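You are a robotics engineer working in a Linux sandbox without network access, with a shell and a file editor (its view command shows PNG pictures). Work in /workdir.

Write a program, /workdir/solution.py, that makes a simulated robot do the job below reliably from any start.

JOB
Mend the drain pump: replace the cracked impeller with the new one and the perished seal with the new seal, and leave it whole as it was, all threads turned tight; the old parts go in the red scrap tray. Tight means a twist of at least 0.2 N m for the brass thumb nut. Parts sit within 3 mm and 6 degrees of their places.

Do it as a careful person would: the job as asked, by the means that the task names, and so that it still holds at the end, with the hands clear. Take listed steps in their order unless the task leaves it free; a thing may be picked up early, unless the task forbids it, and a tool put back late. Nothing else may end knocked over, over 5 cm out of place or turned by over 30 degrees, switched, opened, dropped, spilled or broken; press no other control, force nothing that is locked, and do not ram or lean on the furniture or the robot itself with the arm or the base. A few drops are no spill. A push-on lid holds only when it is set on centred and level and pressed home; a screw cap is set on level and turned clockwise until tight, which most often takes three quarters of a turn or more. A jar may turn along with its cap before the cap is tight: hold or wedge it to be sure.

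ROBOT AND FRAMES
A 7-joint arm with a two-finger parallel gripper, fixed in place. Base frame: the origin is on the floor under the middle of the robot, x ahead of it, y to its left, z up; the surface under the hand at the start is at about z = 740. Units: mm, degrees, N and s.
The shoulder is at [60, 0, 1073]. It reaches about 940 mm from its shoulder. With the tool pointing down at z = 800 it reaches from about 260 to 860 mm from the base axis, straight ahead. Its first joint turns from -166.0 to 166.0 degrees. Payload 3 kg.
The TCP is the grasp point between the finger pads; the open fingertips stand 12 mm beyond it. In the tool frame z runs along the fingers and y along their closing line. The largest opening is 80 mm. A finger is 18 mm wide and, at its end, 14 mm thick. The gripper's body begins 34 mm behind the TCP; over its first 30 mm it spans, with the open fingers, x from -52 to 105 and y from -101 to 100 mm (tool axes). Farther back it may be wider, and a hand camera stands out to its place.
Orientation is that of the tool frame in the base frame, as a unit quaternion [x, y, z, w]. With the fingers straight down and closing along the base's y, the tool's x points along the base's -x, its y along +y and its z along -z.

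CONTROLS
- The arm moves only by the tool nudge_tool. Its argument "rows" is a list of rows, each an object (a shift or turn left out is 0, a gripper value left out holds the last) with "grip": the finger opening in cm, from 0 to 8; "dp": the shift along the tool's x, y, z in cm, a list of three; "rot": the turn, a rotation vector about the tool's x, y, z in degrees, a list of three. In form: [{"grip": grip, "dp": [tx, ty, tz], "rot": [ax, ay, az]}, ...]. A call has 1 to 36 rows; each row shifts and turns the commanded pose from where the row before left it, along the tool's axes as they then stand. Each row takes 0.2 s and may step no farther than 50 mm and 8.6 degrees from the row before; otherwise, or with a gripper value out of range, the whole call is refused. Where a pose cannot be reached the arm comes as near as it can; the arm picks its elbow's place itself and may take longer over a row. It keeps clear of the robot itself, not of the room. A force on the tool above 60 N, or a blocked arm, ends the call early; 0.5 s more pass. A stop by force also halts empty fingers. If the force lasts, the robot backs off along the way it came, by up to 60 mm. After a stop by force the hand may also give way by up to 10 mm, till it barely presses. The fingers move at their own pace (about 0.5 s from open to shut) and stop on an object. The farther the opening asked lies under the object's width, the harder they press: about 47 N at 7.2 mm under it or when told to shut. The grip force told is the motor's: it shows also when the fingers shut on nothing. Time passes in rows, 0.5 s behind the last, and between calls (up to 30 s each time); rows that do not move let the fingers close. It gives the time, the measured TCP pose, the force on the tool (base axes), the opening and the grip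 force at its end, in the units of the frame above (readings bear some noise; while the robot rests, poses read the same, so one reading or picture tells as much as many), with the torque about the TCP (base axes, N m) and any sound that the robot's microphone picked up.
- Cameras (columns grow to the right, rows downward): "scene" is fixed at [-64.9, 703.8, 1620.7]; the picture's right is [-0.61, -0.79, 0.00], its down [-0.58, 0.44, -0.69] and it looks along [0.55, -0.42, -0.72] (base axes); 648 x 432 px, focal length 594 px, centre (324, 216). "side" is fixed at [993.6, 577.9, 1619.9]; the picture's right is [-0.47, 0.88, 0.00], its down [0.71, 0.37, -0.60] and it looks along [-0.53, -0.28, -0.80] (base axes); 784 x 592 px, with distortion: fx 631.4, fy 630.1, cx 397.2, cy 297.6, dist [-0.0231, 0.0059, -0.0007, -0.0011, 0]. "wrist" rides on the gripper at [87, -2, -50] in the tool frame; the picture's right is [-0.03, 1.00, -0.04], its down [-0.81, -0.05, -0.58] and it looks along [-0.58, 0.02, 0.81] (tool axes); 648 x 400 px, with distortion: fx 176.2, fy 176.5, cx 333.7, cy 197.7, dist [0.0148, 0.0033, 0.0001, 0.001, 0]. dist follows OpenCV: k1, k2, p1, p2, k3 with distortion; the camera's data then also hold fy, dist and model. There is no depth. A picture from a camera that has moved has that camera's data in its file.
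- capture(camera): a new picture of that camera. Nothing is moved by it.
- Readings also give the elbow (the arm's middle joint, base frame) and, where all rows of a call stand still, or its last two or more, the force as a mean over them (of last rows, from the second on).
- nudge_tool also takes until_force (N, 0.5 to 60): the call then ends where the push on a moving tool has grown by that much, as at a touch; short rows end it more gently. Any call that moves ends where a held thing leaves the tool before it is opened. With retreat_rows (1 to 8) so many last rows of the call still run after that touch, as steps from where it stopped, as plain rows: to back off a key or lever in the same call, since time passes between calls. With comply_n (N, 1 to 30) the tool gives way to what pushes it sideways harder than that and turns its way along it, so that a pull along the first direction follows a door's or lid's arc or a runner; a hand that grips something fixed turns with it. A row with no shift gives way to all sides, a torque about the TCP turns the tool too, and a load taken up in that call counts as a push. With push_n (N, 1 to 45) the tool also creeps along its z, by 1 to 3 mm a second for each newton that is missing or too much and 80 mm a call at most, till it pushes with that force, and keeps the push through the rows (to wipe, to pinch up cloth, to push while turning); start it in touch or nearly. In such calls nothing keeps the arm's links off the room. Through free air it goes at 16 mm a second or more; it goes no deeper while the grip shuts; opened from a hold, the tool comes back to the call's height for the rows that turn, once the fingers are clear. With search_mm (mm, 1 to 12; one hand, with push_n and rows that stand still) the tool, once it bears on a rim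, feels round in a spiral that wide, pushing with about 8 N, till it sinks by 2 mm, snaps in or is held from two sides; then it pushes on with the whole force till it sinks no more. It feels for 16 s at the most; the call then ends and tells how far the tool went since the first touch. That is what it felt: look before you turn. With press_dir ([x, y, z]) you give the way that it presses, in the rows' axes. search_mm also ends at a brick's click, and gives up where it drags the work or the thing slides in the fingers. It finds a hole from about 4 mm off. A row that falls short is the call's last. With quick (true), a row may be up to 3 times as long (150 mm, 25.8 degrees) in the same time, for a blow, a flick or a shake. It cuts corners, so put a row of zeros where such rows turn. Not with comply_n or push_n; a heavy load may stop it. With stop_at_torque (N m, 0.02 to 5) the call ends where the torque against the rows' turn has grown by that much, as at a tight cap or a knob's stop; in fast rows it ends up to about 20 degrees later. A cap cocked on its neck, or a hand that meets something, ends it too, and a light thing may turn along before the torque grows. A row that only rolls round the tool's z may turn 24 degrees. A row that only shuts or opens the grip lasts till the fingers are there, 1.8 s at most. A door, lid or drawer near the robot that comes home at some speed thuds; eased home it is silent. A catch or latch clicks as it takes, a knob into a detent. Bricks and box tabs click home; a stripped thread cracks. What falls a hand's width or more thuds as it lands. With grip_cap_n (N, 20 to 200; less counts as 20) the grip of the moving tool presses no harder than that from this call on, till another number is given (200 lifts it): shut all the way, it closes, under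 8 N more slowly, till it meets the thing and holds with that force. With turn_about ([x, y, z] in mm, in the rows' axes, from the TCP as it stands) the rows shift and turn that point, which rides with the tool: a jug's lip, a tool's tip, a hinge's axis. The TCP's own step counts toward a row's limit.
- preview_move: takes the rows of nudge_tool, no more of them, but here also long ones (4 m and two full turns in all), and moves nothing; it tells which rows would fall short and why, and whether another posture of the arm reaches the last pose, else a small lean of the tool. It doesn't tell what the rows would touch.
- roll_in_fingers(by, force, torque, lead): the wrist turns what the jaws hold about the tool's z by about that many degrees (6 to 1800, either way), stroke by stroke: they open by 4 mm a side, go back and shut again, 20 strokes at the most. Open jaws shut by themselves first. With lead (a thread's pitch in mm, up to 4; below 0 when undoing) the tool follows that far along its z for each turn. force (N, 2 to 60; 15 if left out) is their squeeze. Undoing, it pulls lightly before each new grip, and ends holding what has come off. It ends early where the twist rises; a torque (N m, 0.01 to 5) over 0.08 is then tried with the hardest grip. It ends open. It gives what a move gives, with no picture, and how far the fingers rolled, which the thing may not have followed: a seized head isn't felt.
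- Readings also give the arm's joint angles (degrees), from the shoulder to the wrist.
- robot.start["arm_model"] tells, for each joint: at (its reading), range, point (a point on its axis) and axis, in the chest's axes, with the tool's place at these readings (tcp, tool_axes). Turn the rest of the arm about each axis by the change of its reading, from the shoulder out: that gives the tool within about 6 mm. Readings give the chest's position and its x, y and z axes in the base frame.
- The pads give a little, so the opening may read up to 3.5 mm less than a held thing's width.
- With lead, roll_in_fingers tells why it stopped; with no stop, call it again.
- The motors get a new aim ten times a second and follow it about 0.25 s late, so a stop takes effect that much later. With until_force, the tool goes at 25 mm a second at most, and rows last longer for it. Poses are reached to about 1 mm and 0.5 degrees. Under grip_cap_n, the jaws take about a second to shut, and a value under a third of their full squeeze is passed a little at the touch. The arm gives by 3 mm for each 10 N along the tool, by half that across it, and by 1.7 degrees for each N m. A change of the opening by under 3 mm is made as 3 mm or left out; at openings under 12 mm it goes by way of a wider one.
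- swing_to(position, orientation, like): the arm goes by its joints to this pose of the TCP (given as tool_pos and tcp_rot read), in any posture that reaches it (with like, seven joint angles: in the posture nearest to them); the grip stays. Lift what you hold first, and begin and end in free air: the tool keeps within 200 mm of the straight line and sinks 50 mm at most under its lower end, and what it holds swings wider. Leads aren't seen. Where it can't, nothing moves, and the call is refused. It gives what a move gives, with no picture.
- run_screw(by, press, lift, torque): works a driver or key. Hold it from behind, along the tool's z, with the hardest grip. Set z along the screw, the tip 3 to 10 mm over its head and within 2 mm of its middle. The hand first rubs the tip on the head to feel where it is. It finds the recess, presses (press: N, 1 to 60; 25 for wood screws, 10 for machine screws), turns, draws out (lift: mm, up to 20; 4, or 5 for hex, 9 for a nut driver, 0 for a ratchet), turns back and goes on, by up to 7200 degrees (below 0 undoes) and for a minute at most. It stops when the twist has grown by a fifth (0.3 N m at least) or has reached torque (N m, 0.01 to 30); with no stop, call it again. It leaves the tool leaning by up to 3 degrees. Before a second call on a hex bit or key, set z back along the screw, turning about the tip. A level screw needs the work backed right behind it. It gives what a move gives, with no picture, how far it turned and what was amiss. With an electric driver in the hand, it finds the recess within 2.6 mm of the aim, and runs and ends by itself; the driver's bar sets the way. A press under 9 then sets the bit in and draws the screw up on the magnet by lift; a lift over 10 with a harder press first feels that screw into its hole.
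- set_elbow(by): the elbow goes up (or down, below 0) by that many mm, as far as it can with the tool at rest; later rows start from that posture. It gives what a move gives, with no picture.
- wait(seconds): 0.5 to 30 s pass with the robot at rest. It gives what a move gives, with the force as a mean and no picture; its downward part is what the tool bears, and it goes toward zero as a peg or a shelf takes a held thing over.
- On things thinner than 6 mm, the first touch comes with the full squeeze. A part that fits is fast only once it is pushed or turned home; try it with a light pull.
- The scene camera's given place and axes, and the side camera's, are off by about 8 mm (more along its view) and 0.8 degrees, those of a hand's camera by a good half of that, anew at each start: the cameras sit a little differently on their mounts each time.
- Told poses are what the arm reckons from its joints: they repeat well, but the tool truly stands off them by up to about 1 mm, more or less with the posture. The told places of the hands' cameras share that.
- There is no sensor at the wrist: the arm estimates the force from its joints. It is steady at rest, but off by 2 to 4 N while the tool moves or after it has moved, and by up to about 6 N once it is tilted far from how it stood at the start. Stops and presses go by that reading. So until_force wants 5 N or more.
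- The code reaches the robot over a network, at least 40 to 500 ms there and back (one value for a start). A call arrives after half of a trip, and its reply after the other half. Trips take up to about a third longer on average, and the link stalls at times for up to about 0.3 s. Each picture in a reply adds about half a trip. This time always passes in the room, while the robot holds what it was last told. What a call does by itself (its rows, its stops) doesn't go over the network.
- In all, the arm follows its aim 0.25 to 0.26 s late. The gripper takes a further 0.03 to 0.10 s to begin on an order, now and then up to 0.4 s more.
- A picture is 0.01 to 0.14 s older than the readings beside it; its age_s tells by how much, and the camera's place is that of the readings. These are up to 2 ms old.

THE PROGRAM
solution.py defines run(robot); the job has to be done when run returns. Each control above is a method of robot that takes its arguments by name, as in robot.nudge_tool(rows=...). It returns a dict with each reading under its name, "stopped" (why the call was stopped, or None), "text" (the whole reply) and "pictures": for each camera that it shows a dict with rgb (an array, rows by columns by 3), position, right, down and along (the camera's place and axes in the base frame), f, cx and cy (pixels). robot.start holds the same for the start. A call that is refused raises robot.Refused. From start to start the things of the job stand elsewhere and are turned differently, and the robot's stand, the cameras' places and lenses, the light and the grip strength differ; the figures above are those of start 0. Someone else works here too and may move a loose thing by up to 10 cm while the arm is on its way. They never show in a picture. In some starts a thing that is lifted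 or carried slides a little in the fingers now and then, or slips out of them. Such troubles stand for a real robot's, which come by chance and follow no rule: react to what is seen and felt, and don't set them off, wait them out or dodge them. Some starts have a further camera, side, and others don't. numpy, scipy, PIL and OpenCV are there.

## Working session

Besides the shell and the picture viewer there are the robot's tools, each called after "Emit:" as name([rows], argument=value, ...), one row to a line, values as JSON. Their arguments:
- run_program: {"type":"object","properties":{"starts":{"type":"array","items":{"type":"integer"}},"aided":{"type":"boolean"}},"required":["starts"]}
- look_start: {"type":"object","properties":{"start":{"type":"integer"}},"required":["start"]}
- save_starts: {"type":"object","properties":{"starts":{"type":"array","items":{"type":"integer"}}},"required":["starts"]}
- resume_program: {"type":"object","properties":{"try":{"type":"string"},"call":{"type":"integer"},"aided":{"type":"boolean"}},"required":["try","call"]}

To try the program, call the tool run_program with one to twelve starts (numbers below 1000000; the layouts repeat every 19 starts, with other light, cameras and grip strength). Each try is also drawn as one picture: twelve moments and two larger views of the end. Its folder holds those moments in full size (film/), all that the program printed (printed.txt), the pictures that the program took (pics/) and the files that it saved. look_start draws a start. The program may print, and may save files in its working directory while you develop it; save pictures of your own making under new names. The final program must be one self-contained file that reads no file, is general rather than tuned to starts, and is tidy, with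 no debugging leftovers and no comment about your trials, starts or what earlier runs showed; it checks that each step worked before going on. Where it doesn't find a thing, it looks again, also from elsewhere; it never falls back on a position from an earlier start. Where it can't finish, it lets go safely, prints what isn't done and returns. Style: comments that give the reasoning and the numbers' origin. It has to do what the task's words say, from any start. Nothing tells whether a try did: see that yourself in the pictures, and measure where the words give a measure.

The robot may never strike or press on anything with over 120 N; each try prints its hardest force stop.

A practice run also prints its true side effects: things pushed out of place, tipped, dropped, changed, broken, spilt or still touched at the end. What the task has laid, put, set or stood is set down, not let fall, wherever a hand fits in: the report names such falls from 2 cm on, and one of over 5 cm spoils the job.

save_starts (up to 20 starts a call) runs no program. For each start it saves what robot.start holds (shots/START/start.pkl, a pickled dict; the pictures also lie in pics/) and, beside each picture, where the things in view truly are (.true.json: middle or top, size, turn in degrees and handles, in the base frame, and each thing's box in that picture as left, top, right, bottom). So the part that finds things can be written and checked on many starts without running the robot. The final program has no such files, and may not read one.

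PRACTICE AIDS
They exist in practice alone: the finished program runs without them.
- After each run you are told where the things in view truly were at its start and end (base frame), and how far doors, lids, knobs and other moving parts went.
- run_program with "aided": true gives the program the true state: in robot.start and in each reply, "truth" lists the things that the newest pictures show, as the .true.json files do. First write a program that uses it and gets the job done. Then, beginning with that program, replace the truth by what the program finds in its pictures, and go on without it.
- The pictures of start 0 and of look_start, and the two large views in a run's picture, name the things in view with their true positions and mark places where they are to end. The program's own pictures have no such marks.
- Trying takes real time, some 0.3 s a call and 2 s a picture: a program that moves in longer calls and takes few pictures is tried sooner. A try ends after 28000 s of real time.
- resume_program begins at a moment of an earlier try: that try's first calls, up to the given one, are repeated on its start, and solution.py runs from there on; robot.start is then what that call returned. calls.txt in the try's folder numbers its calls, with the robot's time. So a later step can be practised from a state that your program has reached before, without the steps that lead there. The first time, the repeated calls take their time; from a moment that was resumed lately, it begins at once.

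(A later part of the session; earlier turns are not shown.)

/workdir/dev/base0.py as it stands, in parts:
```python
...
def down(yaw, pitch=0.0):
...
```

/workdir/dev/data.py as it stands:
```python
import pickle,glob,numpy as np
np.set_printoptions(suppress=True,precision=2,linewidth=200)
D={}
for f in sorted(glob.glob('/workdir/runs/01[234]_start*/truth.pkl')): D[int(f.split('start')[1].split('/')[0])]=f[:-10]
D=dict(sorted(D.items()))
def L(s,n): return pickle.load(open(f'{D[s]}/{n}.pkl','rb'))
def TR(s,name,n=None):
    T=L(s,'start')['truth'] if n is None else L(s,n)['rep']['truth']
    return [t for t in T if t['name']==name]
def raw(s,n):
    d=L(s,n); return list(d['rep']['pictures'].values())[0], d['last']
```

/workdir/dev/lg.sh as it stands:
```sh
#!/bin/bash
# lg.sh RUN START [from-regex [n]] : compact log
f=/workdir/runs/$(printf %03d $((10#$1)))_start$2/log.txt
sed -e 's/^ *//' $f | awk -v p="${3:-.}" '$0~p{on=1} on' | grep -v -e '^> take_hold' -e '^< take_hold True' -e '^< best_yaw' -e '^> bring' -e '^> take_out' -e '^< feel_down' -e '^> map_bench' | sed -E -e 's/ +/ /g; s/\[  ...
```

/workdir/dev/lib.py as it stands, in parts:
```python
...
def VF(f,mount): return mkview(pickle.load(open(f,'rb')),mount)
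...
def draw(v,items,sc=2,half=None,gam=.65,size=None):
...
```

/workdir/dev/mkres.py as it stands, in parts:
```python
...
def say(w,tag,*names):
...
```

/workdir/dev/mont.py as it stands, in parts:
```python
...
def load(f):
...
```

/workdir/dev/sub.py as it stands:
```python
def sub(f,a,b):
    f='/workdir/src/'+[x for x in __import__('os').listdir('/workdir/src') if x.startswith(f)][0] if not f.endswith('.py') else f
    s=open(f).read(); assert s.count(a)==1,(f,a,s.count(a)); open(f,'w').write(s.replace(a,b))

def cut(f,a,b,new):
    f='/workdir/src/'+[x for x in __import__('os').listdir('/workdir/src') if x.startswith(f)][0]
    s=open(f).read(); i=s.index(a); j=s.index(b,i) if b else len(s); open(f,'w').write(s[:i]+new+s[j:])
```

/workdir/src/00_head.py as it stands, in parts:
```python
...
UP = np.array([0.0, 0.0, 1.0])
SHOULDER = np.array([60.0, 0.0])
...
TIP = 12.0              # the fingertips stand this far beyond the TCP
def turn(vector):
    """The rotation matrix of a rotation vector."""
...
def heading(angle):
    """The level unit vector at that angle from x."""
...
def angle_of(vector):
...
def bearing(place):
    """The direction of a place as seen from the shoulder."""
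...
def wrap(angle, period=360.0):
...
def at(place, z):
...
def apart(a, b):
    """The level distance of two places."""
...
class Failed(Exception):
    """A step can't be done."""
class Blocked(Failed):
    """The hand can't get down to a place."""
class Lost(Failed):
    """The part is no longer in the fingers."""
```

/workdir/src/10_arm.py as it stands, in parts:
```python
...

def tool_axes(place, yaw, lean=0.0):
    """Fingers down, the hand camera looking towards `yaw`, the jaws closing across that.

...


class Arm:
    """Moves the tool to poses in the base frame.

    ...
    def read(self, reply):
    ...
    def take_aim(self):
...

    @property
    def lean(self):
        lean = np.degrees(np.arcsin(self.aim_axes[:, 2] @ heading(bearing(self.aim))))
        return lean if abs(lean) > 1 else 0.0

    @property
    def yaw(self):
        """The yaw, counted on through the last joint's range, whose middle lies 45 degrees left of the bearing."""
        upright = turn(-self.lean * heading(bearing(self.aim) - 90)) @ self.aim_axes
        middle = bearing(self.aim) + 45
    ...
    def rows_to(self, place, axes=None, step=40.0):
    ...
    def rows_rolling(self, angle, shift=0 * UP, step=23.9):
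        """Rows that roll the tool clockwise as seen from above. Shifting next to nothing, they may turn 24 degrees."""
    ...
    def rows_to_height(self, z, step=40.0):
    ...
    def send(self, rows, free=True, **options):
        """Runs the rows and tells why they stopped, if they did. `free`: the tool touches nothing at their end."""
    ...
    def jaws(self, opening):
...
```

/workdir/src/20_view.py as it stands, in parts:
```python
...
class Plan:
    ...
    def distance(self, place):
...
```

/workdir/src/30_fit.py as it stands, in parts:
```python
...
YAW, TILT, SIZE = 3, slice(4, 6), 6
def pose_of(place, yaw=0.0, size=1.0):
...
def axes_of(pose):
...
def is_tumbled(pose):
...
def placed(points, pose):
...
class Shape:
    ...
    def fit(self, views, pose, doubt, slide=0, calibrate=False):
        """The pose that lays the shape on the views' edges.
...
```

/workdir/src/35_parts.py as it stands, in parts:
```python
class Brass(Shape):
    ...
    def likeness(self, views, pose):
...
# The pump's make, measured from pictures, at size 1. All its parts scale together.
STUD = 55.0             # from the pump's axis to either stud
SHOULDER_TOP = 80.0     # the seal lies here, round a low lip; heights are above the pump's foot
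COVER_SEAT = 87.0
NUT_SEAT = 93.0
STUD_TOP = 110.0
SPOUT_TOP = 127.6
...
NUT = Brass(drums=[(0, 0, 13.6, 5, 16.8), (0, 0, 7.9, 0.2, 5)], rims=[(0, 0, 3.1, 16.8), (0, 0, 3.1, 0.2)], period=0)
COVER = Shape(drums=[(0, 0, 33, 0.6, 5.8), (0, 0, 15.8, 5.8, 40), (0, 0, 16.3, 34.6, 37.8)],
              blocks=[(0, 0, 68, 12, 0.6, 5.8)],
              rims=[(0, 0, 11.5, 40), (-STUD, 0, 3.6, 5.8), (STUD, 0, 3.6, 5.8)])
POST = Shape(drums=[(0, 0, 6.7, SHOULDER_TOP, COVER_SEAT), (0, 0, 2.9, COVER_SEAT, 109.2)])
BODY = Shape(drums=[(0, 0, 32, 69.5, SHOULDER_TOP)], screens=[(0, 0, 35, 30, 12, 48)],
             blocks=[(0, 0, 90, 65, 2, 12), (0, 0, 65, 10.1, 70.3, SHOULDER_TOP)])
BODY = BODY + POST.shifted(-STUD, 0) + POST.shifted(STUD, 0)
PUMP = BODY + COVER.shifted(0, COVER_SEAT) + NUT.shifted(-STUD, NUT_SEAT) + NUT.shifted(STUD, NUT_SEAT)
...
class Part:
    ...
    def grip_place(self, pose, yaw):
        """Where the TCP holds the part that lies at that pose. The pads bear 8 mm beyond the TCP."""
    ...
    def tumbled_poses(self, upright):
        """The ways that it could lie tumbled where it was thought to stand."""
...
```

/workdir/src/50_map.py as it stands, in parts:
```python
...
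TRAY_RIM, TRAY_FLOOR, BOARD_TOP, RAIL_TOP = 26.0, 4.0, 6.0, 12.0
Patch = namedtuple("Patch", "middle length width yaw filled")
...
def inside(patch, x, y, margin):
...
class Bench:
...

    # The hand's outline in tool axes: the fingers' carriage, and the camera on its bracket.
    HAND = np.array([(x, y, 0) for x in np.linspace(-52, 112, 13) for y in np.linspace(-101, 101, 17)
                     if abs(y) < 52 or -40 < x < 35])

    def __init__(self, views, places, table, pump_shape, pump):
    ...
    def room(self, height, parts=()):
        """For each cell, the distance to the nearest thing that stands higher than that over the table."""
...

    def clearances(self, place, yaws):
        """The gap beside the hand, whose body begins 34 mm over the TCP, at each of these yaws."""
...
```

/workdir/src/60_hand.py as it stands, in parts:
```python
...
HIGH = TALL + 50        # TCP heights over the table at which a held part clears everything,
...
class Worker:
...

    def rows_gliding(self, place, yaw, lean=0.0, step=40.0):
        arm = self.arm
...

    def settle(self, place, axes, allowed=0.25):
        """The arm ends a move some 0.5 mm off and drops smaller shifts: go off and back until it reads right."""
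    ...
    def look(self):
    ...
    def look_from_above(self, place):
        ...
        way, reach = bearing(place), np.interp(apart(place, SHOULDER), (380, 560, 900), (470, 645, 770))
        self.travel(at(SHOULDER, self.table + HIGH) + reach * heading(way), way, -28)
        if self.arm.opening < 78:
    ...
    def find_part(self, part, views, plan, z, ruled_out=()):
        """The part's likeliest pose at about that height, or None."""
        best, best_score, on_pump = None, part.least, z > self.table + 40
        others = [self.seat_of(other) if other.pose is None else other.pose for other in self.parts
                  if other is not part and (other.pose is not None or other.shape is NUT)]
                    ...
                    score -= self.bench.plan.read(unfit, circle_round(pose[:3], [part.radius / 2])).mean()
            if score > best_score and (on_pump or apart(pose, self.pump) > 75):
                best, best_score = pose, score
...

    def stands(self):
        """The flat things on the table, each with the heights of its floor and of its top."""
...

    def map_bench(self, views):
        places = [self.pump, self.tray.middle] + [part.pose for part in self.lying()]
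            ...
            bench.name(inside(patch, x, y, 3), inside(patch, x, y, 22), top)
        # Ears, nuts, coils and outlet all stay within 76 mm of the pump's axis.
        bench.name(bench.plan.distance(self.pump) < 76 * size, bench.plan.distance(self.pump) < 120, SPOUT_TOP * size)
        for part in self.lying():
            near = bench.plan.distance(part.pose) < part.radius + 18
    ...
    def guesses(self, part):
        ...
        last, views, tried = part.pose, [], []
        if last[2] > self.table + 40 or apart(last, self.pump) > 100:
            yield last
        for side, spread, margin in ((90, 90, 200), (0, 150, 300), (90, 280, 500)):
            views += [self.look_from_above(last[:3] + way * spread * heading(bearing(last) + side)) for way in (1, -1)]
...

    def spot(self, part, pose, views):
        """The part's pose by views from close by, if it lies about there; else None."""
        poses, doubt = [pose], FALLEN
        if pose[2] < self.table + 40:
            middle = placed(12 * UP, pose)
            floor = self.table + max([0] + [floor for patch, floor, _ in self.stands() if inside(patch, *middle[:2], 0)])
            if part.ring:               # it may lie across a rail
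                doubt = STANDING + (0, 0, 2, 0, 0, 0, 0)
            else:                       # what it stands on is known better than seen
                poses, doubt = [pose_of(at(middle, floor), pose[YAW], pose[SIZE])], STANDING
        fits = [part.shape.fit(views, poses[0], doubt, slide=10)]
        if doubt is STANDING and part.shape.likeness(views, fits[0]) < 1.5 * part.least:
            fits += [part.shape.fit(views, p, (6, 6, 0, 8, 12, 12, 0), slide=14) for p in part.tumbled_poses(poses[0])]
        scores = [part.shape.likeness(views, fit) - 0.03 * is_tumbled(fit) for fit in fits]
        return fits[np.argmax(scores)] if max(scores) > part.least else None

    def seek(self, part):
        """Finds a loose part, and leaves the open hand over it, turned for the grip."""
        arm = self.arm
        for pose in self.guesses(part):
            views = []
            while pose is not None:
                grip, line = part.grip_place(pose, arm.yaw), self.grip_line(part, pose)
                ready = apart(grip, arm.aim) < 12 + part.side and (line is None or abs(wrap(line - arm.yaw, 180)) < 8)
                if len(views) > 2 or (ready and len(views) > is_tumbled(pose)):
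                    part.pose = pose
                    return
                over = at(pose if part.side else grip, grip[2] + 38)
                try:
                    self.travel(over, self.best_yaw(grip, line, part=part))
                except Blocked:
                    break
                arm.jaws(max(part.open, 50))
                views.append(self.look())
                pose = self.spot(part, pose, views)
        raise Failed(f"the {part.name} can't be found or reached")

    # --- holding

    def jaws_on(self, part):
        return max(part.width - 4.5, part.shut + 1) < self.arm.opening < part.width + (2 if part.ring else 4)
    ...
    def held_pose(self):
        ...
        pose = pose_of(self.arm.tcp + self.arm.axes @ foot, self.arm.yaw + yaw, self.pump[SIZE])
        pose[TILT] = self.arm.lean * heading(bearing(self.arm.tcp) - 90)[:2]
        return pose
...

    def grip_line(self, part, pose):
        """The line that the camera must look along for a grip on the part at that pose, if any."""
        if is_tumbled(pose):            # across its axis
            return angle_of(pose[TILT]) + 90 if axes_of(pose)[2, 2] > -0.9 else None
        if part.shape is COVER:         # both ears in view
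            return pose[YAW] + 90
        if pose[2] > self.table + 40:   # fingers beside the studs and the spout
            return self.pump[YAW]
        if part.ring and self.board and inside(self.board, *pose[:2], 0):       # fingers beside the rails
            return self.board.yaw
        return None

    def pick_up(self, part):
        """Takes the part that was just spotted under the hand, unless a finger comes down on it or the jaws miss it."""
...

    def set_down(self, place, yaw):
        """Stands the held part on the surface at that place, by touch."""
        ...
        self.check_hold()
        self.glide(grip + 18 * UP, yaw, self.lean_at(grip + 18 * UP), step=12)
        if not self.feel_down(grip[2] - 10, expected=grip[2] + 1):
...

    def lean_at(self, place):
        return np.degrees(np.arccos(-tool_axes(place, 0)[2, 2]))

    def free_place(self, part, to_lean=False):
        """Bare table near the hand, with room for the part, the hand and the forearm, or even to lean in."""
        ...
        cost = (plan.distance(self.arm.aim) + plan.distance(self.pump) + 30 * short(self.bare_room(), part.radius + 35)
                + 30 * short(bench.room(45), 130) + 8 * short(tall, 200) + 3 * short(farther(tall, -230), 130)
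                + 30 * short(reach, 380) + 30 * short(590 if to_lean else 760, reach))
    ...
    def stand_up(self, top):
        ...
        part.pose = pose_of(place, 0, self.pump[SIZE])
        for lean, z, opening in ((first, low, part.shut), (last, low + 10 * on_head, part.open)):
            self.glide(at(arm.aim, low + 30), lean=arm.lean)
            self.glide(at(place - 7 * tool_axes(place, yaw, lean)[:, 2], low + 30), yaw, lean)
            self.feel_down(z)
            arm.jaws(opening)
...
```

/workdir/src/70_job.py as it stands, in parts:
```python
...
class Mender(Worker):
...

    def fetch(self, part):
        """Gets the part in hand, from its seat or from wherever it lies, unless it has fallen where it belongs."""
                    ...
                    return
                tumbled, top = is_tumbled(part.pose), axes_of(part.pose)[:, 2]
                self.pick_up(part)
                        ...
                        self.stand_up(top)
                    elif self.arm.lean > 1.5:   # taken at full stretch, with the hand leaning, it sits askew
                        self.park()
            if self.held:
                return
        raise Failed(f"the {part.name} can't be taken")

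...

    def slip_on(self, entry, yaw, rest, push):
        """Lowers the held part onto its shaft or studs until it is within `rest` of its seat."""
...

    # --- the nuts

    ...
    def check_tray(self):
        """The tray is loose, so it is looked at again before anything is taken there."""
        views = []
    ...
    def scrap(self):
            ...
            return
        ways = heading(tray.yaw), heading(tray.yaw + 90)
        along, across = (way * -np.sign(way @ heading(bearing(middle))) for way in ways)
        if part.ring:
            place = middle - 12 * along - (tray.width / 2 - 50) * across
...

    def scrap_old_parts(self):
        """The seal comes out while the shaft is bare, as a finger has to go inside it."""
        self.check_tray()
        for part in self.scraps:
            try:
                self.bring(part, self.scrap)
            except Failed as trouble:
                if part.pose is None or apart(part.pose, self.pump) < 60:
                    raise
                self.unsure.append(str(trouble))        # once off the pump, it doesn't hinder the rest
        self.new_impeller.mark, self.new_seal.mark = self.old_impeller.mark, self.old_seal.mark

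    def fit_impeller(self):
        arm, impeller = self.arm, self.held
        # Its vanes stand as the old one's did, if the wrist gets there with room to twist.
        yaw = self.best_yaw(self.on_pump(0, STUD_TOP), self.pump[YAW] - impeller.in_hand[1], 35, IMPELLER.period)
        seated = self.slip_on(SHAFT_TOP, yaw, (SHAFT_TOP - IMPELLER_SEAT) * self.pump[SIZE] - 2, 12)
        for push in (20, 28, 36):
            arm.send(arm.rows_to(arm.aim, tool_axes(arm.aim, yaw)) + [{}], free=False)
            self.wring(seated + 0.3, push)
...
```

```bash
cd /workdir; T=1 W=175 dev/lg.sh 36 23 'STATE scrap_old' 140 | grep -v -e '^L 1v.* 0\.0[0-9]$' -e '^L 2v' -e '^> settle' -e '^> feel' | sed -E 's/T:(d-pump|n-seal|s-board)[^ ]* ?//g; s/ g [0-9.]+//' | head -85
```

```text
STATE scrap_old_parts call 173
> fetch new impeller
> seek new impeller
#174 t393.9 n32 [392.7,59.0,800.9] [0.1 -0. 45. ] F [2.6,-0.6,-0.3] Tz 0.1 w 69.7 
#175 t395.3 n2 [392.7,58.6,801.1] [0.1 -0. 44.9] F [2.4,-1.0,-0.3] Tz 0.1 w 49.7 
#176 v020
> spot new impeller [392.56 58.07 733. -1.] 1v
> look_from_above [377.08 146.73 733. ]
#177 t400.6 n16 [486.2,197.1,1082.0] [-0.1 28. 24.7] F [-0.1,-1.7,-2.3] Tz 0.01 w 49.7 
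#178 t401.9 n2 [486.3,197.1,1082.3] [-0. 28. 24.7] F [0.0,-1.3,-2.4] Tz 0.0 w 79.6 
#179 v021
> look_from_above [408.04 -30.59 733. ]
#180 t405.3 n10 [528.2,-41.5,1082.3] [-0.2 28.1 -4.9] F [-1.6,-2.1,-1.0] Tz -0.07 w 79.6 
#181 v022
> find_part new impeller 2v . 736.16 ()
< find_part [468.99 99.2 734.6 56.39]
#182 t411.4 n20 [469.3,99.6,803.9] [-0.2 -0. 73.6] F [0.5,-1.7,0.8] Tz 0.04 w 79.6 
#183 t412.8 n2 [468.9,98.9,803.7] [-0.1 -0.1 73.6] F [0.8,-1.6,0.1] Tz 0.03 w 49.7 
#184 v023 T:n-impeller[469.0,99.0,732.0,765.0]y113t0
> spot new impeller [468.99 99.2 734.6 -3.61] 1v
L 1v [469.3 99.44 732.16 -5.51] 0.26
L 1v [469.3 99.44 732.16 -5.51] 0.26
< spot [469.3 99.44 732.16 -5.51]
> pick_up new impeller
#185 t414.7 n2 [468.9,98.9,803.7] [-0.1 -0.1 73.6] F [0.8,-1.5,0.0] Tz 0.02 w 26.7 
#186 t415.7 n1 [469.6,99.7,793.8] [-0.1 -0.1 73.6] F [-0.4,-1.1,-1.1] Tz 0.03 w 26.7 
#187 t419.1 n13 u6 [469.5,98.9,763.5] [-0.1 -0.1 73.6] F [-0.8,-0.2,1.4] Tz -0.08 w 26.7 
#188 t420.5 n2 [469.5,99.0,763.4] [-0.1 -0.1 73.6] F [-0.7,-0.2,1.5] Tz -0.09 w 12.2 
in_hand ([-0.31 -0. 31.24],-79.16)
#189 t422.3 n5 [469.1,99.5,788.1] [-0.1 -0.1 73.5] F [0.5,-0.8,-0.7] Tz -0.19 w 12.2 
> fit_impeller
> slip_on 88.00 103.27 14.86 12
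> line_up 88.00 103.27
#190 t426.0 n13 [655.7,185.9,860.1] [0. 0.2 103.2] F [-0.3,-1.7,-0.4] Tz 0.14 w 12.2 
#191 v024 T:n-impeller[655.0,185.0,828.0,862.0]y143t0
H new-imp[1,1,1]t0
L 1v [655.11 185.03 732.16 84.12] 0.40
L 1v [655.21 183.79 829.97 24.02 0.91 0.86 0.95] 0.29
#192 t427.6 n1 [655.4,184.7,853.0] [0. 0. 103.2] F [0.3,-1.9,-1.0] Tz 0.08 w 12.2 
#193 t429.0 n3 [655.3,184.7,853.1] [0. 0. 103.2] F [-1.2,-2.0,-0.9] Tz 0.03 w 12.2 
< line_up 830.36
#194 t430.8 n11 u5 [655.2,184.8,847.4] [0. 0. 103.2] F [-0.8,-1.4,1.0] Tz 0.14 w 12.2 STOP in row 5: touch
#195 t432.2 n9 u5 [655.2,184.8,847.4] [0. 0. 103.2] F [-0.8,-1.2,0.7] Tz 0.16 w 12.2 STOP in row 2: touch
#196 t439.7 n5 {'push_n': 12,'search_mm': 3} [655.7,185.7,845.3] [0.5 0.1 103.5] F [1.6,-0.6,-0.3] Tz 0.08 w 12.2 STOP in row 5: sank
#197 t441.0 n8 u5 [655.7,185.7,845.3] [0.5 0.1 103.5] F [1.1,-0.7,0.6] Tz 0.08 w 12.2 STOP in row 2: touch
#198 t443.0 n6 [656.2,185.8,875.6] [0.1 -0.2 103.5] F [0.3,-1.8,-1.8] Tz -0.14 w 12.2 
> line_up 88.00 103.27
#199 t444.0 n1 [655.2,184.6,860.0] [-0.2 0.1 103.4] F [0.3,-0.5,-0.5] Tz 0.2 w 12.2 
#200 v025 T:n-impeller[655.0,185.0,828.0,862.0]y143t0
H new-imp[0,0,0]t0
L 1v [655.17 185.03 732.16 84.11] 0.41
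L 1v [655.39 183.09 830.28 24.38 0.81 0.58 0.95] 0.31
#201 t445.6 n1 [655.4,184.8,853.3] [-0.1 0.2 103.5] F [0.5,-0.1,-1.1] Tz 0.23 w 12.2 
#202 t447.0 n3 [654.8,184.2,853.1] [-0.1 0.2 103.5] F [1.3,-0.2,-1.5] Tz 0.11 w 12.2 
#203 t448.4 n3 [654.9,184.4,853.2] [-0.2 0.1 103.5] F [1.2,-1.2,-2.3] Tz 0.01 w 12.2 
#204 t449.8 n3 [655.0,184.6,853.2] [-0.2 0.1 103.5] F [1.0,-1.3,-1.5] Tz 0.04 w 12.2 
< line_up 830.36
#205 t451.5 n11 u5 [654.8,184.7,847.5] [-0.2 0.1 103.5] F [-0.2,-1.6,-0.1] Tz 0.2 w 12.2 STOP in row 5: touch
#206 t452.8 n9 u5 [654.8,184.7,847.5] [-0.2 0.1 103.5] F [-0.3,-1.6,-0.2] Tz 0.21 w 12.2 STOP in row 2: touch
#207 t462.3 n5 {'push_n': 12,'search_mm': 5} [655.0,185.8,844.9] [0.3 0.5 103.4] F [-0.1,0.0,-2.0] Tz 0.04 w 12.2 STOP in row 5: sank
#208 t463.6 n8 u5 [655.0,185.8,844.9] [0.4 0.4 103.4] F [-0.8,-0.5,-1.1] Tz 0.03 w 12.2 STOP in row 3: touch
< slip_on 830.36
#209 t464.8 n2 [654.9,185.6,844.9] [0. 0.2 103.4] F [-0.9,-0.7,-1.1] Tz 0.08 w 12.2 
> wring 830.66 20
#210 t466.2 n3 [655.8,185.2,843.9] [-0. 0.2 68.5] F [-4.0,-2.9,7.6] Tz 0.09 w 12.2 
#211 t467.9 n4 [655.3,185.4,841.6] [0.1 0.1 138.1] F [-2.2,-3.5,12.4] Tz 0.04 w 12.2 
#212 t469.5 n4 [655.6,185.5,839.3] [-0.2 0.1 68.5] F [-2.2,-1.2,14.2] Tz 0.04 w 12.2 
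#213 t471.1 n4 [655.3,185.5,837.6] [-0.1 -0. 138.3] F [-1.9,-2.2,15.2] Tz 0.15 w 12.2 
#214 t472.9 n4 [655.7,185.2,835.8] [-0.1 0.1 68.4] F [0.1,-3.0,10.6] Tz -0.02 w 12.2 
#215 t474.7 n4 [655.3,185.5,833.9] [0.1 0.3 138.3] F [-3.8,-1.8,18.4] Tz 0.09 w 12.4 
#216 t476.5 n4 [655.6,185.1,832.0] [-0.2 -0.1 68.2] F [0.9,-0.4,12.0] Tz 0.12 w 12.4 
#217 t478.1 n4 [655.4,185.2,830.3] [-0.2 -0.1 138.1] F [-2.6,-4.0,16.0] Tz 0.04 w 12.4 
#218 t479.7 n4 [655.5,185.0,829.5] [-0.1 0.2 103.6] F [0.0,-0.8,-1.8] Tz 0.33 w 12.4 
#219 t481.1 n2 [655.8,185.0,830.5] [0.1 -0.2 103.2] F [-0.4,-1.6,-0.7] Tz 0.09 w 26.5 
> proud new impeller
#220 t482.3 n2 [655.7,185.0,857.1] [0.1 -0.2 103.2] F [-0.2,-1.8,-1.1] Tz 0.01 w 26.5 
#221 t483.7 n2 [655.7,185.0,856.9] [0.1 -0.2 103.2] F [-0.1,-1.8,-1.3] Tz 0.01 w 0.0 
#222 t486.1 n8 u6 [655.5,185.6,844.7] [0.1 -0.2 103.2] F [1.1,-3.4,0.1] Tz -0.01 w 0.0 STOP in row 8: touch
#223 t487.1 n1 [655.6,185.0,850.9] [-0.1 0.2 103.2] F [0.9,-2.8,-0.7] Tz -0.12 w 0.0 
< proud -0.30
#224 t488.1 n1 [655.3,184.6,870.5] [0.3 0.2 103.2] F [1.1,-0.9,-0.4] Tz 0.1 w 0.0 
STATE fit_impeller call 224
> fetch new seal
> seek new seal
#225 t493.1 n21 [547.5,-154.4,1082.7] [0.2 0. 162.8] F [0.2,-1.6,-0.9] Tz 0.03 w 0.0 
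```

```bash
cd /workdir && for f in runs/02[89]_*/log.txt runs/03[26]_*/log.txt; do awk -v f=${f:5:12} '/^ *< line_up/{s=$3} /^ *> slip_on/{r=$(NF-1)} /search_mm/{split(prev,a,/[][]/); split(a[2],b,","); split($0,c,/[][]/); split(c[2],d,","); i=index($0,"STOP"); printf "%s rest %s before %.1f after %.1f dxy %.1f %.1f %s\n",f,r,b[3]-s,d[3]-s,d[1]-b[1],d[2]-b[2],substr($0,i+14,100)} /^ *#/{prev=$0}' $f; done
```

```text
028_start1/l rest 14.46 before 15.9 after -0.7 dxy -0.1 -0.4   sank
028_start13/ rest 10.00 before 15.4 after 6.7 dxy -0.4 -0.5   sank
028_start6/l rest 14.30 before 16.4 after 13.9 dxy -1.0 2.9   sank
028_start8/l rest 15.91 before 21.0 after 0.5 dxy 0.3 3.4   sank
028_start8/l rest 10.00 before 17.0 after 6.0 dxy 1.0 0.8   sank
029_start10/ rest 14.39 before 15.9 after 13.7 dxy -0.8 0.5   sank
029_start3/l rest 15.44 before 16.7 after 11.1 dxy 0.9 0.2 5 n5 {'push_n': 12, 'search_mm': 3} [643.4, 250.5, 853.2] [-0.1  0.  28.5] F [-1.9, 6.7, 7.3] Tz -0.
029_start4/l rest 14.93 before 16.3 after 6.9 dxy -0.7 0.4   sank
029_start5/l rest 15.32 before 16.9 after 14.6 dxy -0.4 0.0   sank
029_start9/l rest 14.62 before 20.3 after 15.1 dxy -3.0 2.7   sank
029_start9/l rest 14.62 before 20.2 after 15.2 dxy -2.4 2.3   sank
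029_start9/l rest 14.62 before 18.9 after 13.6 dxy -1.4 1.7   sank
032_start11/ rest 15.36 before 16.5 after -0.4 dxy 0.0 0.1   sank
032_start15/ rest 15.92 before 17.5 after 14.7 dxy -0.6 -0.8   sank
036_start19/ rest 15.26 before 17.4 after 14.3 dxy 0.7 0.9   sank
036_start20/ rest 14.39 before 16.5 after 13.6 dxy -0.3 0.8   sank
036_start21/ rest 10.00 before 11.1 after 7.0 dxy 0.4 0.0   sank
036_start22/ rest 15.48 before 16.7 after 11.4 dxy -0.8 0.3   sank
036_start23/ rest 14.86 before 17.0 after 14.9 dxy 0.5 0.9   sank
036_start23/ rest 14.86 before 17.1 after 14.5 dxy 0.2 1.1   sank
036_start24/ rest 15.35 before 16.4 after 11.7 dxy 0.8 -1.8   sank
036_start25/ rest 1.80 before 20.2 after -1.0 dxy -2.9 -0.2   sank
036_start26/ rest 14.88 before 18.0 after 15.6 dxy 0.5 0.8   sank
036_start26/ rest 14.88 before 18.0 after 15.3 dxy 0.4 1.6   sank
036_start26/ rest 14.88 before 17.2 after 14.8 dxy -0.5 -0.3   sank
```

```bash
cd /workdir && python3 - <<'E'
import sys; sys.path.insert(0,'dev')
from sub import *
cut('70','    def slip_on(self','    # --- the nuts','''    def slip_on(self, entry, yaw, rest, push, slack=0.0):
        """Lowers the held part onto its shaft or studs until it is within `rest` of its seat.

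        If it bears on their ends it feels for the hole; having been felt to sink in, it may stand higher by `slack`.
        """
        arm, part = self.arm, self.held
        for search in (3, 5):
            seated = self.line_up(entry, yaw)
            self.feel_down(seated - 4, expected=seated + rest, force=5)
            limit, before = seated + rest, np.inf
            while limit < arm.tcp[2] < before - 1.5:
                before = arm.tcp[2]
                arm.send([{}] * 5, free=False, push_n=push, search_mm=search)
                arm.take_aim()
                self.check_hold()
                self.feel_down(seated - 4, expected=seated + rest + slack, force=5)
                limit = seated + rest + slack * (arm.tcp[2] < before - 1.5)
            if arm.tcp[2] <= limit:
                return seated
            self.rise(30, step=5)
        self.park()                     # stood on the table and taken anew, it sits straight in the fingers again
        raise Lost(f"the {part.name} wouldn't go on")

''')
sub('70','''self.pump[SIZE] - 2, 12)''','''self.pump[SIZE] - 2, 12, slack=1)''')
cut('70','    def scrap_old_parts(self','    def fit_impeller','''    def scrap_old_parts(self):
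        """The seal comes out while the shaft is bare, as a finger has to go inside it."""
        self.check_tray()
        for part in self.scraps:
            try:
                for _ in range(3):
                    self.bring(part, self.scrap)
                    self.check_tray()
                    if self.is_home(part):
                        break
                else:
                    raise Failed(f"the {part.name} doesn't show in the tray")
            except Failed as trouble:
                if part.pose is None or apart(part.pose, self.pump) < 60:
                    raise
                self.unsure.append(str(trouble))        # once off the pump, it doesn't hinder the rest
        self.new_impeller.mark, self.new_seal.mark = self.old_impeller.mark, self.old_seal.mark

''')
sub('70','"""The tray is loose, so it is looked at again before anything is taken there."""','"""The tray is loose, so it is looked at again before and after anything is taken there."""')
sub('60','''+ 30 * short(bench.room(45), 130) + 8''','''+ 30 * short(bench.room(45), 130) + 4 * short(bench.room(45), 155) + 8''')
E
W=130 T=1 dev/lg.sh 36 25 '^> fit_cover' 22 | sed -E 's/T:(n-[a-z]*|s-board)[^ ]* ?//g; s/ g [0-9.]+//'; grep -A1 -B22 '^ *> fit_cover' runs/036_start25/log.txt | grep -e ' v0' -e spot -e in_hand | cut -c1-150
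```

```text
> fit_cover
> slip_on 110.00 173.77 1.80 8
> line_up 110.00 173.77
#240 t477.6 n21 [545.0,569.1,888.6] [0.1 -0.1 174.2] F [-1.4,-1.5,-0.6] Tz 0.05 w 29.5 
#241 v029 T:d-pump[546.0,568.0,747.0,849.0]y-96t0 
H cover[1,1,2]t0
L 1v [545.59 567.59 748.15 83.46] 0.35
L 1v [542.93 568.44 860.87 83.73 -0.32 -0.04 0.92] 0.38
> settle [547.66 568.24 882.87] M 0.45
#242 t478.8 n1 [547.7,568.1,882.6] [0.1 -0.1 173.7] F [-1.2,1.1,0.6] Tz -0.17 w 29.5 
< line_up 855.75
> feel_down 851.75
#243 t480.5 n13 u5 [548.2,568.0,876.0] [0. -0.1 173.7] F [-1.8,1.4,1.0] Tz -0.17 w 29.5 STOP in row 5: touch
#244 t481.7 n10 u5 [548.2,568.6,876.0] [0. -0.1 173.7] F [-2.7,1.2,2.5] Tz -0.27 w 29.5 STOP in row 2: touch
#245 t488.7 n5 {'push_n': 8,'search_mm': 3} [545.3,568.4,854.7] [0. -0.1 173.9] F [-0.9,0.1,2.3] Tz -0.07 w 28.8 STOP in ro
> feel_down 851.75
#246 t490.1 n2 u5 [545.4,568.4,854.7] [0. -0.1 173.9] F [-0.6,0.2,2.4] Tz -0.05 w 28.8 STOP in row 2: touch
< slip_on 855.75
#247 t491.4 n2 [545.4,568.4,854.7] [0. -0.1 173.9] F [-0.3,0.2,1.8] Tz -0.05 w 43.8 
#248 t492.2 n1 [545.8,568.3,889.6] [0. -0.1 173.9] F [-3.6,0.3,-0.3] Tz -0.07 w 43.8 
STATE fit_cover call 248
> fetch thumb nut
    #234 v028 T:p-cover[811.0,118.0,747.0,784.0]y-96t0
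    > spot cover [810.74 118.33 748.15  84.11   0.     0.     0.92] 1v
    < spot [810.23 118.4  748.15  84.06   0.     0.     0.92]
    in_hand ([-0.53 -0.   26.36],-90.12)
```

```bash
cd /workdir && python3 - <<'E'
import sys; sys.path.insert(0,'dev')
from sub import *
sub('70','''        ways = heading(tray.yaw), heading(tray.yaw + 90)
        along, across = (way * -np.sign(way @ heading(bearing(middle))) for way in ways)
''','''        corner = at(self.old_impeller.pose if part.ring else SHOULDER, 0) - middle
        along, across = (way * np.sign(way @ corner) for way in (heading(tray.yaw), heading(tray.yaw + 90)))
''')
E
cat > dev/t13.py <<'E'
import sys; sys.path.insert(0,'/workdir/dev')
from lib import *
d='runs/036_start24'; st=pickle.load(open(d+'/state_take_stock.pkl','rb')); ims=[]
for n in (1,3,5,9):
    v=VF(f'{d}/v{n:03d}.pkl',st['mount']); ims.append(draw(v,[(PUMP,st['pump'])],size=420))
cv2.imwrite('tmp/a.png',np.vstack([np.hstack(ims[:2]),np.hstack(ims[2:])])); print(st['pump'])
E
python3 dev/t13.py
```

```text
[607.07 464.3  742.72  53.45   0.     0.     0.98]
```

View /workdir/tmp/a.png

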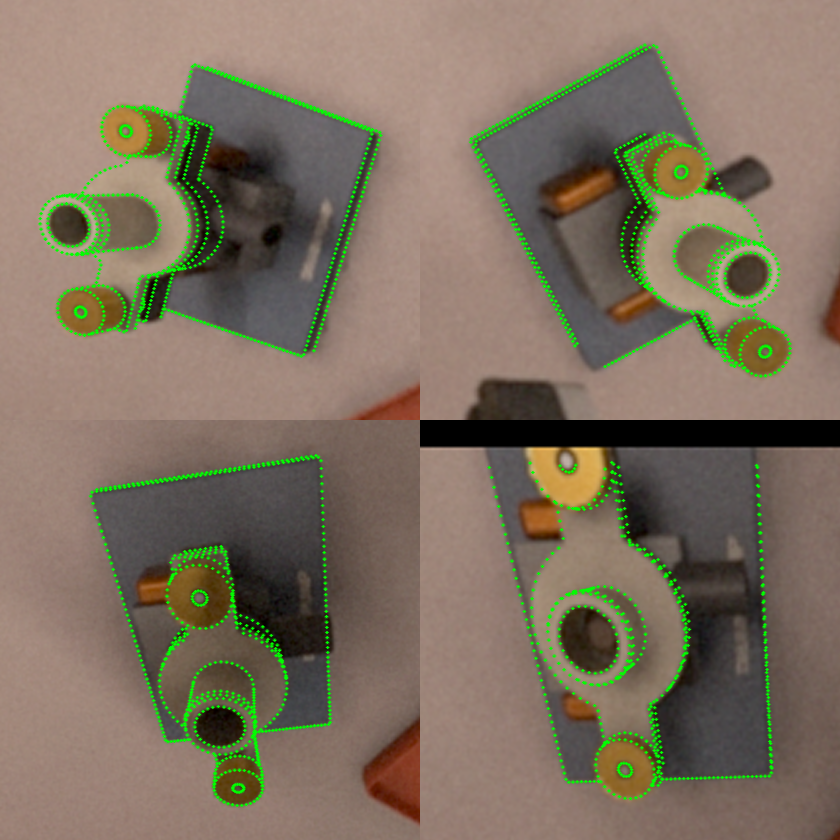

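```bash
cd /workdir && python3 - <<'E'
import sys; sys.path.insert(0,'dev')
from sub import *
# lean as a vector
cut('10','def tool_axes(','class Arm:','''def tool_axes(place, yaw, lean=0 * UP):
    """Fingers down, the hand camera looking towards `yaw`, the jaws closing across that.

    `lean` is a level vector: the way that the fingers point off the vertical, and by how many degrees.
    They lean out by as much more as it takes to reach the place. By the arm's model the wrist lies 207 mm
    up the tool and 88 mm nearer the robot, and gets 719 mm from the shoulder (at z = 1073) at full stretch.
    """
    out = heading(bearing(place))
    while True:
        leaning = turn(np.cross(lean, UP))
        wrist = place[:3] + leaning @ (207 * UP - 88 * out)
        if lean @ out >= 40 or np.linalg.norm(wrist - at(SHOULDER, 1073)) < 712:
            return leaning @ turn(yaw * UP) @ np.diag([-1.0, 1.0, -1.0])
        lean = lean + 0.5 * out


def lean_of(axes):
    angle = np.degrees(np.arccos(min(-axes[2, 2], 1)))
    return heading(angle_of(axes[:, 2])) * angle * (angle > 1)


''')
cut('10','''    @property
    def lean(self):''','''    @property
    def yaw''','''    @property
    def lean(self):
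        return lean_of(self.aim_axes)

''')
sub('10','turn(-self.lean * heading(bearing(self.aim) - 90)) @','turn(np.cross(UP, self.lean)) @')
cut('60','    def rows_gliding(','    def settle(','''    def rows_gliding(self, place, yaw, lean=0 * UP, step=40.0):
        arm = self.arm
        length = np.linalg.norm(np.diff(self.path(place, 10), axis=0), axis=1).max() * 10
        count, rows = int(np.ceil(max(length / step, 1))), []
        # A roll on the spot is three times as fast. It is done where a part that slips can't fall on the pump.
        roll = np.sign(arm.yaw - yaw) * max(abs(yaw - arm.yaw) - 8 * count + 1, 0)
        roll *= abs(roll) > 16 and not (arm.lean.any() or lean_of(tool_axes(place, yaw, lean)).any())
        roll_last = roll and self.held and apart(place, self.pump) > apart(arm.aim, self.pump)
        if roll and not roll_last:
            rows += arm.rows_rolling(roll)
        start, end = np.r_[arm.yaw, arm.lean], np.r_[yaw + (roll if roll_last else 0), lean]
        count = max(count, int(np.ceil(np.linalg.norm(end - start) / 8)))
        for point, angles in zip(self.path(place, count)[1:], np.linspace(start, end, count + 1)[1:]):
            rows += arm.rows_to(point, tool_axes(point, angles[0], angles[1:]), 48)
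        return rows + (arm.rows_rolling(roll) if roll_last else [])

    def glide(self, place, yaw=None, lean=0 * UP, step=40.0):
        yaw = self.arm.yaw if yaw is None else yaw
        self.move(lambda: self.rows_gliding(place, yaw, lean, step))

    def rise(self, by, step=40.0):
        self.glide(self.arm.aim + by * UP, step=step)

    def travel(self, place, yaw, lean=0 * UP):
        """Up, across and down. It stays low, where a part that slips falls least, unless something tall is near."""
        arm, bench = self.arm, self.bench
        yaws = np.linspace(arm.yaw, yaw, 2 + int(abs(yaw - arm.yaw) / 15))
        near_tall = not bench or any(bench.clearances(at(point, self.table + LOW), yaws).min() < 22
                                     for point in self.path(place, 12))
        z = max(self.table + (HIGH if near_tall else LOW), place[2], arm.aim[2])
        tight = bench and bench.clearances(place, [yaw])[0] < 5

        def rows():
            rows, pause = [], [{}] * (1 + near_tall)    # the arm lags, and would cut the corners
            if apart(place, arm.aim) > 8 or abs(yaw - arm.yaw) > 10:
                if z > arm.aim[2] + 3:
                    rows += self.rows_gliding(at(arm.aim, z), arm.yaw) + pause
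                rows += self.rows_gliding(at(place, z), yaw, lean) + pause
            return rows + self.rows_gliding(at(place, arm.aim[2]) if tight else place, yaw, lean)

        self.move(rows)
        if tight and self.feel_down(place[2]):
            raise Blocked("something is in the hand's way")

''')
sub('60','reach * heading(way), way, -28)','reach * heading(way), way, -28 * heading(way))')
sub('60','pose[TILT] = self.arm.lean * heading(bearing(self.arm.tcp) - 90)[:2]','pose[TILT] = np.cross(self.arm.lean, UP)[:2]')
sub('60','self.glide(grip + 18 * UP, yaw, self.lean_at(grip + 18 * UP), step=12)','self.glide(grip + 18 * UP, yaw, step=12)')
cut('60','    def lean_at(','    def free_place','')
sub('60','''            self.glide(at(place - 7 * tool_axes(place, yaw, lean)[:, 2], low + 30), yaw, lean)
''','''            lean = angle * heading(yaw)
            self.glide(at(place - 7 * tool_axes(place, yaw, lean)[:, 2], low + 30), yaw, lean)
''')
sub('60','for lean, z, opening in','for angle, z, opening in')
sub('70','elif self.arm.lean > 1.5: ','elif self.arm.lean.any():')
E
grep -n "lean" src/70_job.py src/50_map.py
```

```text
src/70_job.py:195:                    elif self.arm.lean.any():  # taken at full stretch, with the hand leaning, it sits askew
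```

```bash
cd /workdir && python3 - <<'E'
import sys; sys.path.insert(0,'dev')
from sub import *
sub('50','''    # The hand's outline in tool axes: the fingers' carriage, and the camera on its bracket.
    HAND = np.array([(x, y, 0) for x in np.linspace(-52, 112, 13) for y in np.linspace(-101, 101, 17)
                     if abs(y) < 52 or -40 < x < 35])
''','''    # The hand in tool axes: the underside of the fingers' carriage and of the camera, and the back up to the wrist.
    HAND = np.array([(x, y, -34) for x in np.linspace(-52, 112, 13) for y in np.linspace(-101, 101, 17)
                     if abs(y) < 52 or -40 < x < 35] + [(-52, y, -z) for y in (-50, 0, 50) for z in range(70, 260, 30)])
''')
cut('50','    def clearances(',None,'''    def clearances(self, place, yaws, nod=0.0):
        """The gap beside the hand at each of these yaws, with its fingers leaning ahead by `nod`."""
        points = np.array([place + self.HAND @ tool_axes(place, yaw, nod * heading(yaw)).T for yaw in yaws])
        heights = np.unique(self.heights)
        passed = heights[np.clip(np.searchsorted(heights, points[..., 2] - self.table - 2) - 1, 0, None)]
        gaps = np.zeros(passed.shape)
        for height in np.unique(passed):
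            gaps[passed == height] = self.plan.read(self.room(height), points[passed == height])
        return gaps.min(1)
''')
sub('60','''        # Ears, nuts, coils and outlet all stay within 76 mm of the pump's axis.
        bench.name(bench.plan.distance(self.pump) < 76 * size, bench.plan.distance(self.pump) < 120, SPOUT_TOP * size)
''','''        # The pump from above: motor and coils, the outlet (on either side), the housing, and the ears.
        for length, width, top in ((104, 68, 50), (24, 124, 72), (66, 66, SPOUT_TOP), (142, 32, SPOUT_TOP)):
            bench.name(inside(self.pump_patch(length, width), x, y, 3), bench.plan.distance(self.pump) < 120, top * size)
''')
cut('60','    def stands(self):','    def map_bench','''    def pump_patch(self, length=180, width=130):
        return Patch(self.pump[:2], length * self.pump[SIZE], width * self.pump[SIZE], self.pump[YAW], 1)

    def is_on_base(self, pose):
        return pose[2] < self.table + 50 and inside(self.pump_patch(), *pose[:2], 10)

    def stands(self):
        """The flat things on the table, each with the heights of its floor and of its top."""
        stands = (self.tray, TRAY_FLOOR, TRAY_RIM), (self.board, BOARD_TOP, RAIL_TOP), (self.pump_patch(), BASE, BASE)
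        return [stand for stand in stands if stand[0]]

''')
sub('35','''STUD = 55.0             # from the pump's axis to either stud
SHOULDER_TOP = 80.0     # the seal lies here, round a low lip; heights are above the pump's foot
''','''STUD = 55.0             # from the pump's axis to either stud
BASE = 12.0             # the base plate's top; heights are above the pump's foot
SHOULDER_TOP = 80.0     # the seal lies here, round a low lip
''')
sub('35','screens=[(0, 0, 35, 30, 12, 48)]','screens=[(0, 0, 35, 30, BASE, 48)]')
sub('35','(0, 0, 90, 65, 2, 12)','(0, 0, 90, 65, 2, BASE)')
sub('60','''        best, best_score, on_pump = None, part.least, z > self.table + 40
''','''        best, on_pump = None, z > self.table + 50
        best_score = part.least * (0.4 if part.shape is NUT else 1)     # anything of brass is worth a closer look
''')
sub('60','apart(pose, self.pump) > 75','apart(pose, self.pump) > 45')
sub('60','''        if last[2] > self.table + 40 or apart(last, self.pump) > 100:
            yield last
''','''        if not self.is_on_base(last):
            yield last
''')
cut('60','    def spot(self','    # --- holding','''    def spot(self, part, pose, views):
        """The part's pose by views from close by, if it lies about there; else None."""
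        middle = placed(12 * UP, pose)
        upright, doubt = pose_of(middle - 12 * pose[SIZE] * UP, pose[YAW], pose[SIZE]), FALLEN
        if pose[2] < self.table + 50:
            doubt = STANDING + (0, 0, 2 * part.ring, 0, 0, 0, 0)        # a seal may lie across a rail;
            if not part.ring:                                           # else the floor is known better than seen
                floors = [floor for patch, floor, _ in self.stands() if inside(patch, *middle[:2], 0)]
                upright[2] = self.table + max(floors, default=0)
        fits = [part.shape.fit(views, upright, doubt, slide=10)]
        if part.shape.likeness(views, fits[0]) < 1.5 * part.least:
            doubt = (6, 6, doubt[2], 8, 12, 12, 0)
            fits += [part.shape.fit(views, tumbled, doubt, slide=14) for tumbled in part.tumbled_poses(upright)]
        scores = [part.shape.likeness(views, fit) - 0.03 * is_tumbled(fit) for fit in fits]
        return fits[np.argmax(scores)] if max(scores) > part.least else None

    def seek(self, part):
        """Finds a loose part, and leaves the open hand over it, turned for the grip."""
        arm = self.arm
        for pose in self.guesses(part):
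            views = []
            while pose is not None:
                grip, line = part.grip_place(pose, arm.yaw), self.grip_line(part, pose)
                ready = apart(grip, arm.aim) < 12 + part.side and (line is None or abs(wrap(line - arm.yaw, 180)) < 8)
                if len(views) > 2 or (ready and len(views) > is_tumbled(pose)):
                    part.pose = pose
                    return
                over, yaw = at(pose if part.side else grip, grip[2] + 38), self.best_yaw(grip, line, part=part)
                if self.is_on_base(pose):       # over the pump's top, looking in under its ears
                    over[2] = self.table + STUD_TOP + 25
                    yaw = bearing(over) + np.clip(wrap(angle_of(self.pump - pose) - bearing(over) - 45) + 45, *TWIST)
                try:
                    self.travel(over, yaw)
                except Blocked:
                    break
                arm.jaws(max(part.open, 50))
                views.append(self.look())
                pose = self.spot(part, pose, views)
        raise Failed(f"the {part.name} can't be found or reached")

''')
cut('60','    def grip_line(self','    def pick_up','''    def grip_line(self, part, pose):
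        """The line that the camera must look along for a grip on the part at that pose, if any."""
        if part.shape is COVER:         # both ears in view
            return pose[YAW] + 90
        if pose[2] > self.table + 50:   # fingers beside the studs and the spout
            return self.pump[YAW]
        if is_tumbled(pose) and axes_of(pose)[2, 2] > -0.9:                     # across its axis
            return angle_of(pose[TILT]) + 90
        if part.ring and self.board and inside(self.board, *pose[:2], 0):       # fingers beside the rails
            return self.board.yaw
        return None

''')
sub('60','''    def set_down(self''','''    def draw_out(self, part):
        """Draws a part off the pump's base. Only a hand that leans in under the ears gets at it there."""
        arm, bench, pose = self.arm, self.bench, part.pose
        pads = pose[:3] + TIP * UP if part.ring else part.grip_place(pose, 0) - 7 * UP
        wide, yaws = 2 * part.radius + 10, bearing(pads) + np.arange(*TWIST, 6)
        gaps = [bench.clearances(pads + out * heading(yaw) + 5 * UP, [yaw], -45)[0] for yaw in yaws for out in (5, 85)]
        fingers = [[pads + (wide / 2 + 7) * heading(yaw + side) for side in (-90, 90)] for yaw in yaws]
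        gaps = np.minimum(np.reshape(gaps, (-1, 2)), bench.plan.read(bench.room(BASE), fingers) - 7)
        yaw = yaws[gaps.min(1).argmax()]
        grip = pads + 5 * (heading(yaw) + UP)
        arm.jaws(wide)
        self.travel(at(grip, self.table + LOW), yaw, -45 * heading(yaw))
        self.feel_down(grip[2])
        if arm.tcp[2] < grip[2] + 8:
            arm.jaws(part.radius * part.ring)
            out = arm.aim + 3 * UP + 80 * heading(yaw)
            arm.send(arm.rows_to_height(out[2]) + arm.rows_to(out, step=5), free=False, until_force=8)
            self.feel_down(max(grip[2] - BASE, self.table + 17))
            arm.jaws(wide)
            part.pose = pose_of(at(pose[:3] + arm.tcp - grip, self.table), pose[YAW], pose[SIZE])
        self.glide(at(arm.aim, self.table + LOW), lean=arm.lean)

    def set_down(self''')
cut('70','''                tumbled, top = is_tumbled''','''            if self.held:
                return
        raise Failed(f"the {part.name} can't be taken")''','''                self.gather(part)
''')
sub('70','''    def fetch(self''','''    def gather(self, part):
        """Picks up a part that was just spotted, or else gets it to stand so that the next try can."""
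        pose = part.pose
        if self.is_on_base(pose) and part.shape is not COVER:
            return self.draw_out(part)
        self.pick_up(part)
        if not self.held and is_tumbled(pose):          # the fingers' line is fixed, so what lies on it must go
            for other in self.lying(part):
                if apart(other.pose, pose) < other.radius + part.open / 2 + 20:
                    self.bring(other, self.park)
        elif self.held and part not in self.scraps and not part.soft:
            # Taken off the pump's top, or at full stretch with the hand leaning, it may sit askew in the fingers.
            if pose[2] > self.table + 50 or self.arm.lean.any():
                self.park()
            elif is_tumbled(pose):
                self.stand_up(axes_of(pose)[:, 2])

    def fetch(self''')
E
sed -n '/def fetch/,/def bring/p' src/70_job.py
cat > dev/x1.py <<'E'
def drop(w,x,y):
    arm=w.arm; to=at(placed((x,y,0),w.pump),w.table+LOW); w.travel(to,arm.yaw); arm.jaws(60); arm.jaws(0)
    try: w.check_hold()
    except Lost: pass
def exp(w,robot):
    arm=w.arm
    for part,name,x,y in ((w.nuts[0],'nut',62,-38),(w.new_impeller,'new imp',-62,-40),(w.nuts[1],'nut',-72,10)):
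        try:
            w.fetch(part); drop(w,x,y); say(w,'dropped',name)
            w.fetch(part); say(w,'got',name); w.park()
        except Failed as e: print(e)
E
python3 dev/mkres.py runs/032_start12 open_pump dev/x1.py && python3 -c "import solution"
```

```text
    def fetch(self, part):
        """Gets the part in hand, from its seat or from wherever it lies, unless it has fallen where it belongs."""
        for aside in (0, -0.8, 0.8, 0, -1.4, 0, 0, 0):  # a finger has but 1 mm of play inside the old seal
            over_seat = part.pose is None or apart(part.pose, self.seat_of(part)) < 3
            if part.soft or not (over_seat and self.take_off(part, aside * part.ring)):
                self.seek(part)
                if self.is_home(part):
                    return
                self.gather(part)
            if self.held:
                return
        raise Failed(f"the {part.name} can't be taken")

    def bring(self, part, put):
```

Emit:
resume_program(try="032_start12", call=139, aided=true)

```text
start 12: the program ran to its end; ended at 680 s after 251 calls; force stops 0; side effects: pump impeller is still touched; picture: runs/038_start12/film.png
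truly, at the start (base frame, mm): drain pump middle [501.0, 182.0, 800.0], turned -46.0 degrees; new impeller middle [549.0, -170.0, 762.0], turned -83.0 degrees; new seal middle [552.0, -50.0, 760.0], turned -106.0 degrees; pump cover middle [501.0, 182.0, 852.0], turned -46.0 degrees; brass thumb nut middle [462.0, 222.0, 847.0], turned -46.0 degrees; brass thumb nut middle [539.0, 142.0, 847.0], turned -46.0 degrees; perished seal middle [501.0, 182.0, 829.0], turned -46.0 degrees; pump scrap top [513.0, 480.0, 748.0], turned -92.0 degrees; spares board middle [505.0, -37.0, 750.0], turned -106.0 degrees
truly, at the end (base frame, mm): drain pump middle [502.0, 182.0, 800.0], turned -46.0 degrees; new impeller middle [635.0, 114.0, 758.0], turned 113.0 degrees; new seal middle [552.0, -50.0, 760.0], turned -106.0 degrees; pump cover middle [721.0, -39.0, 764.0], turned -73.0 degrees; brass thumb nut middle [618.0, 96.0, 753.0], turned -165.0 degrees; brass thumb nut middle [601.0, -264.0, 753.0], turned -163.0 degrees; cracked impeller middle [381.0, 376.0, 762.0], turned -46.0 degrees; perished seal middle [502.0, 183.0, 829.0], turned -46.0 degrees; pump scrap top [513.0, 480.0, 748.0], turned -92.0 degrees; spares board middle [505.0, -37.0, 750.0], turned -106.0 degrees; rice box middle [804.0, 211.0, 839.0], turned -153.0 degrees; red scrap tray middle [513.0, 480.0, 756.0], turned -92.0 degrees
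dropped 486.5 254.5 919.3 F 1 0 3 w 0.0 g 49 
got 587.2 -263.2 788.3 F 0 1 -1 w 28.2 g 64  brassthu[602,361,744,761]t0 brassthu[587,-263,769,786]t0
dropped 574.8 165.2 918.6 F -1 -2 1 w 0.0 g 45  newimpel[635,113,724,791]t118
got 381.9 376.2 801.9 F 2 1 -1 w 12.9 g 64  newimpel[635,113,724,791]t118
dropped 545.1 123.6 919.0 F 0 1 0 w 0.0 g 43  brassthu[620,97,744,761]t0 brassthu[601,-264,744,761]t0
the thumb nut can't be taken
```

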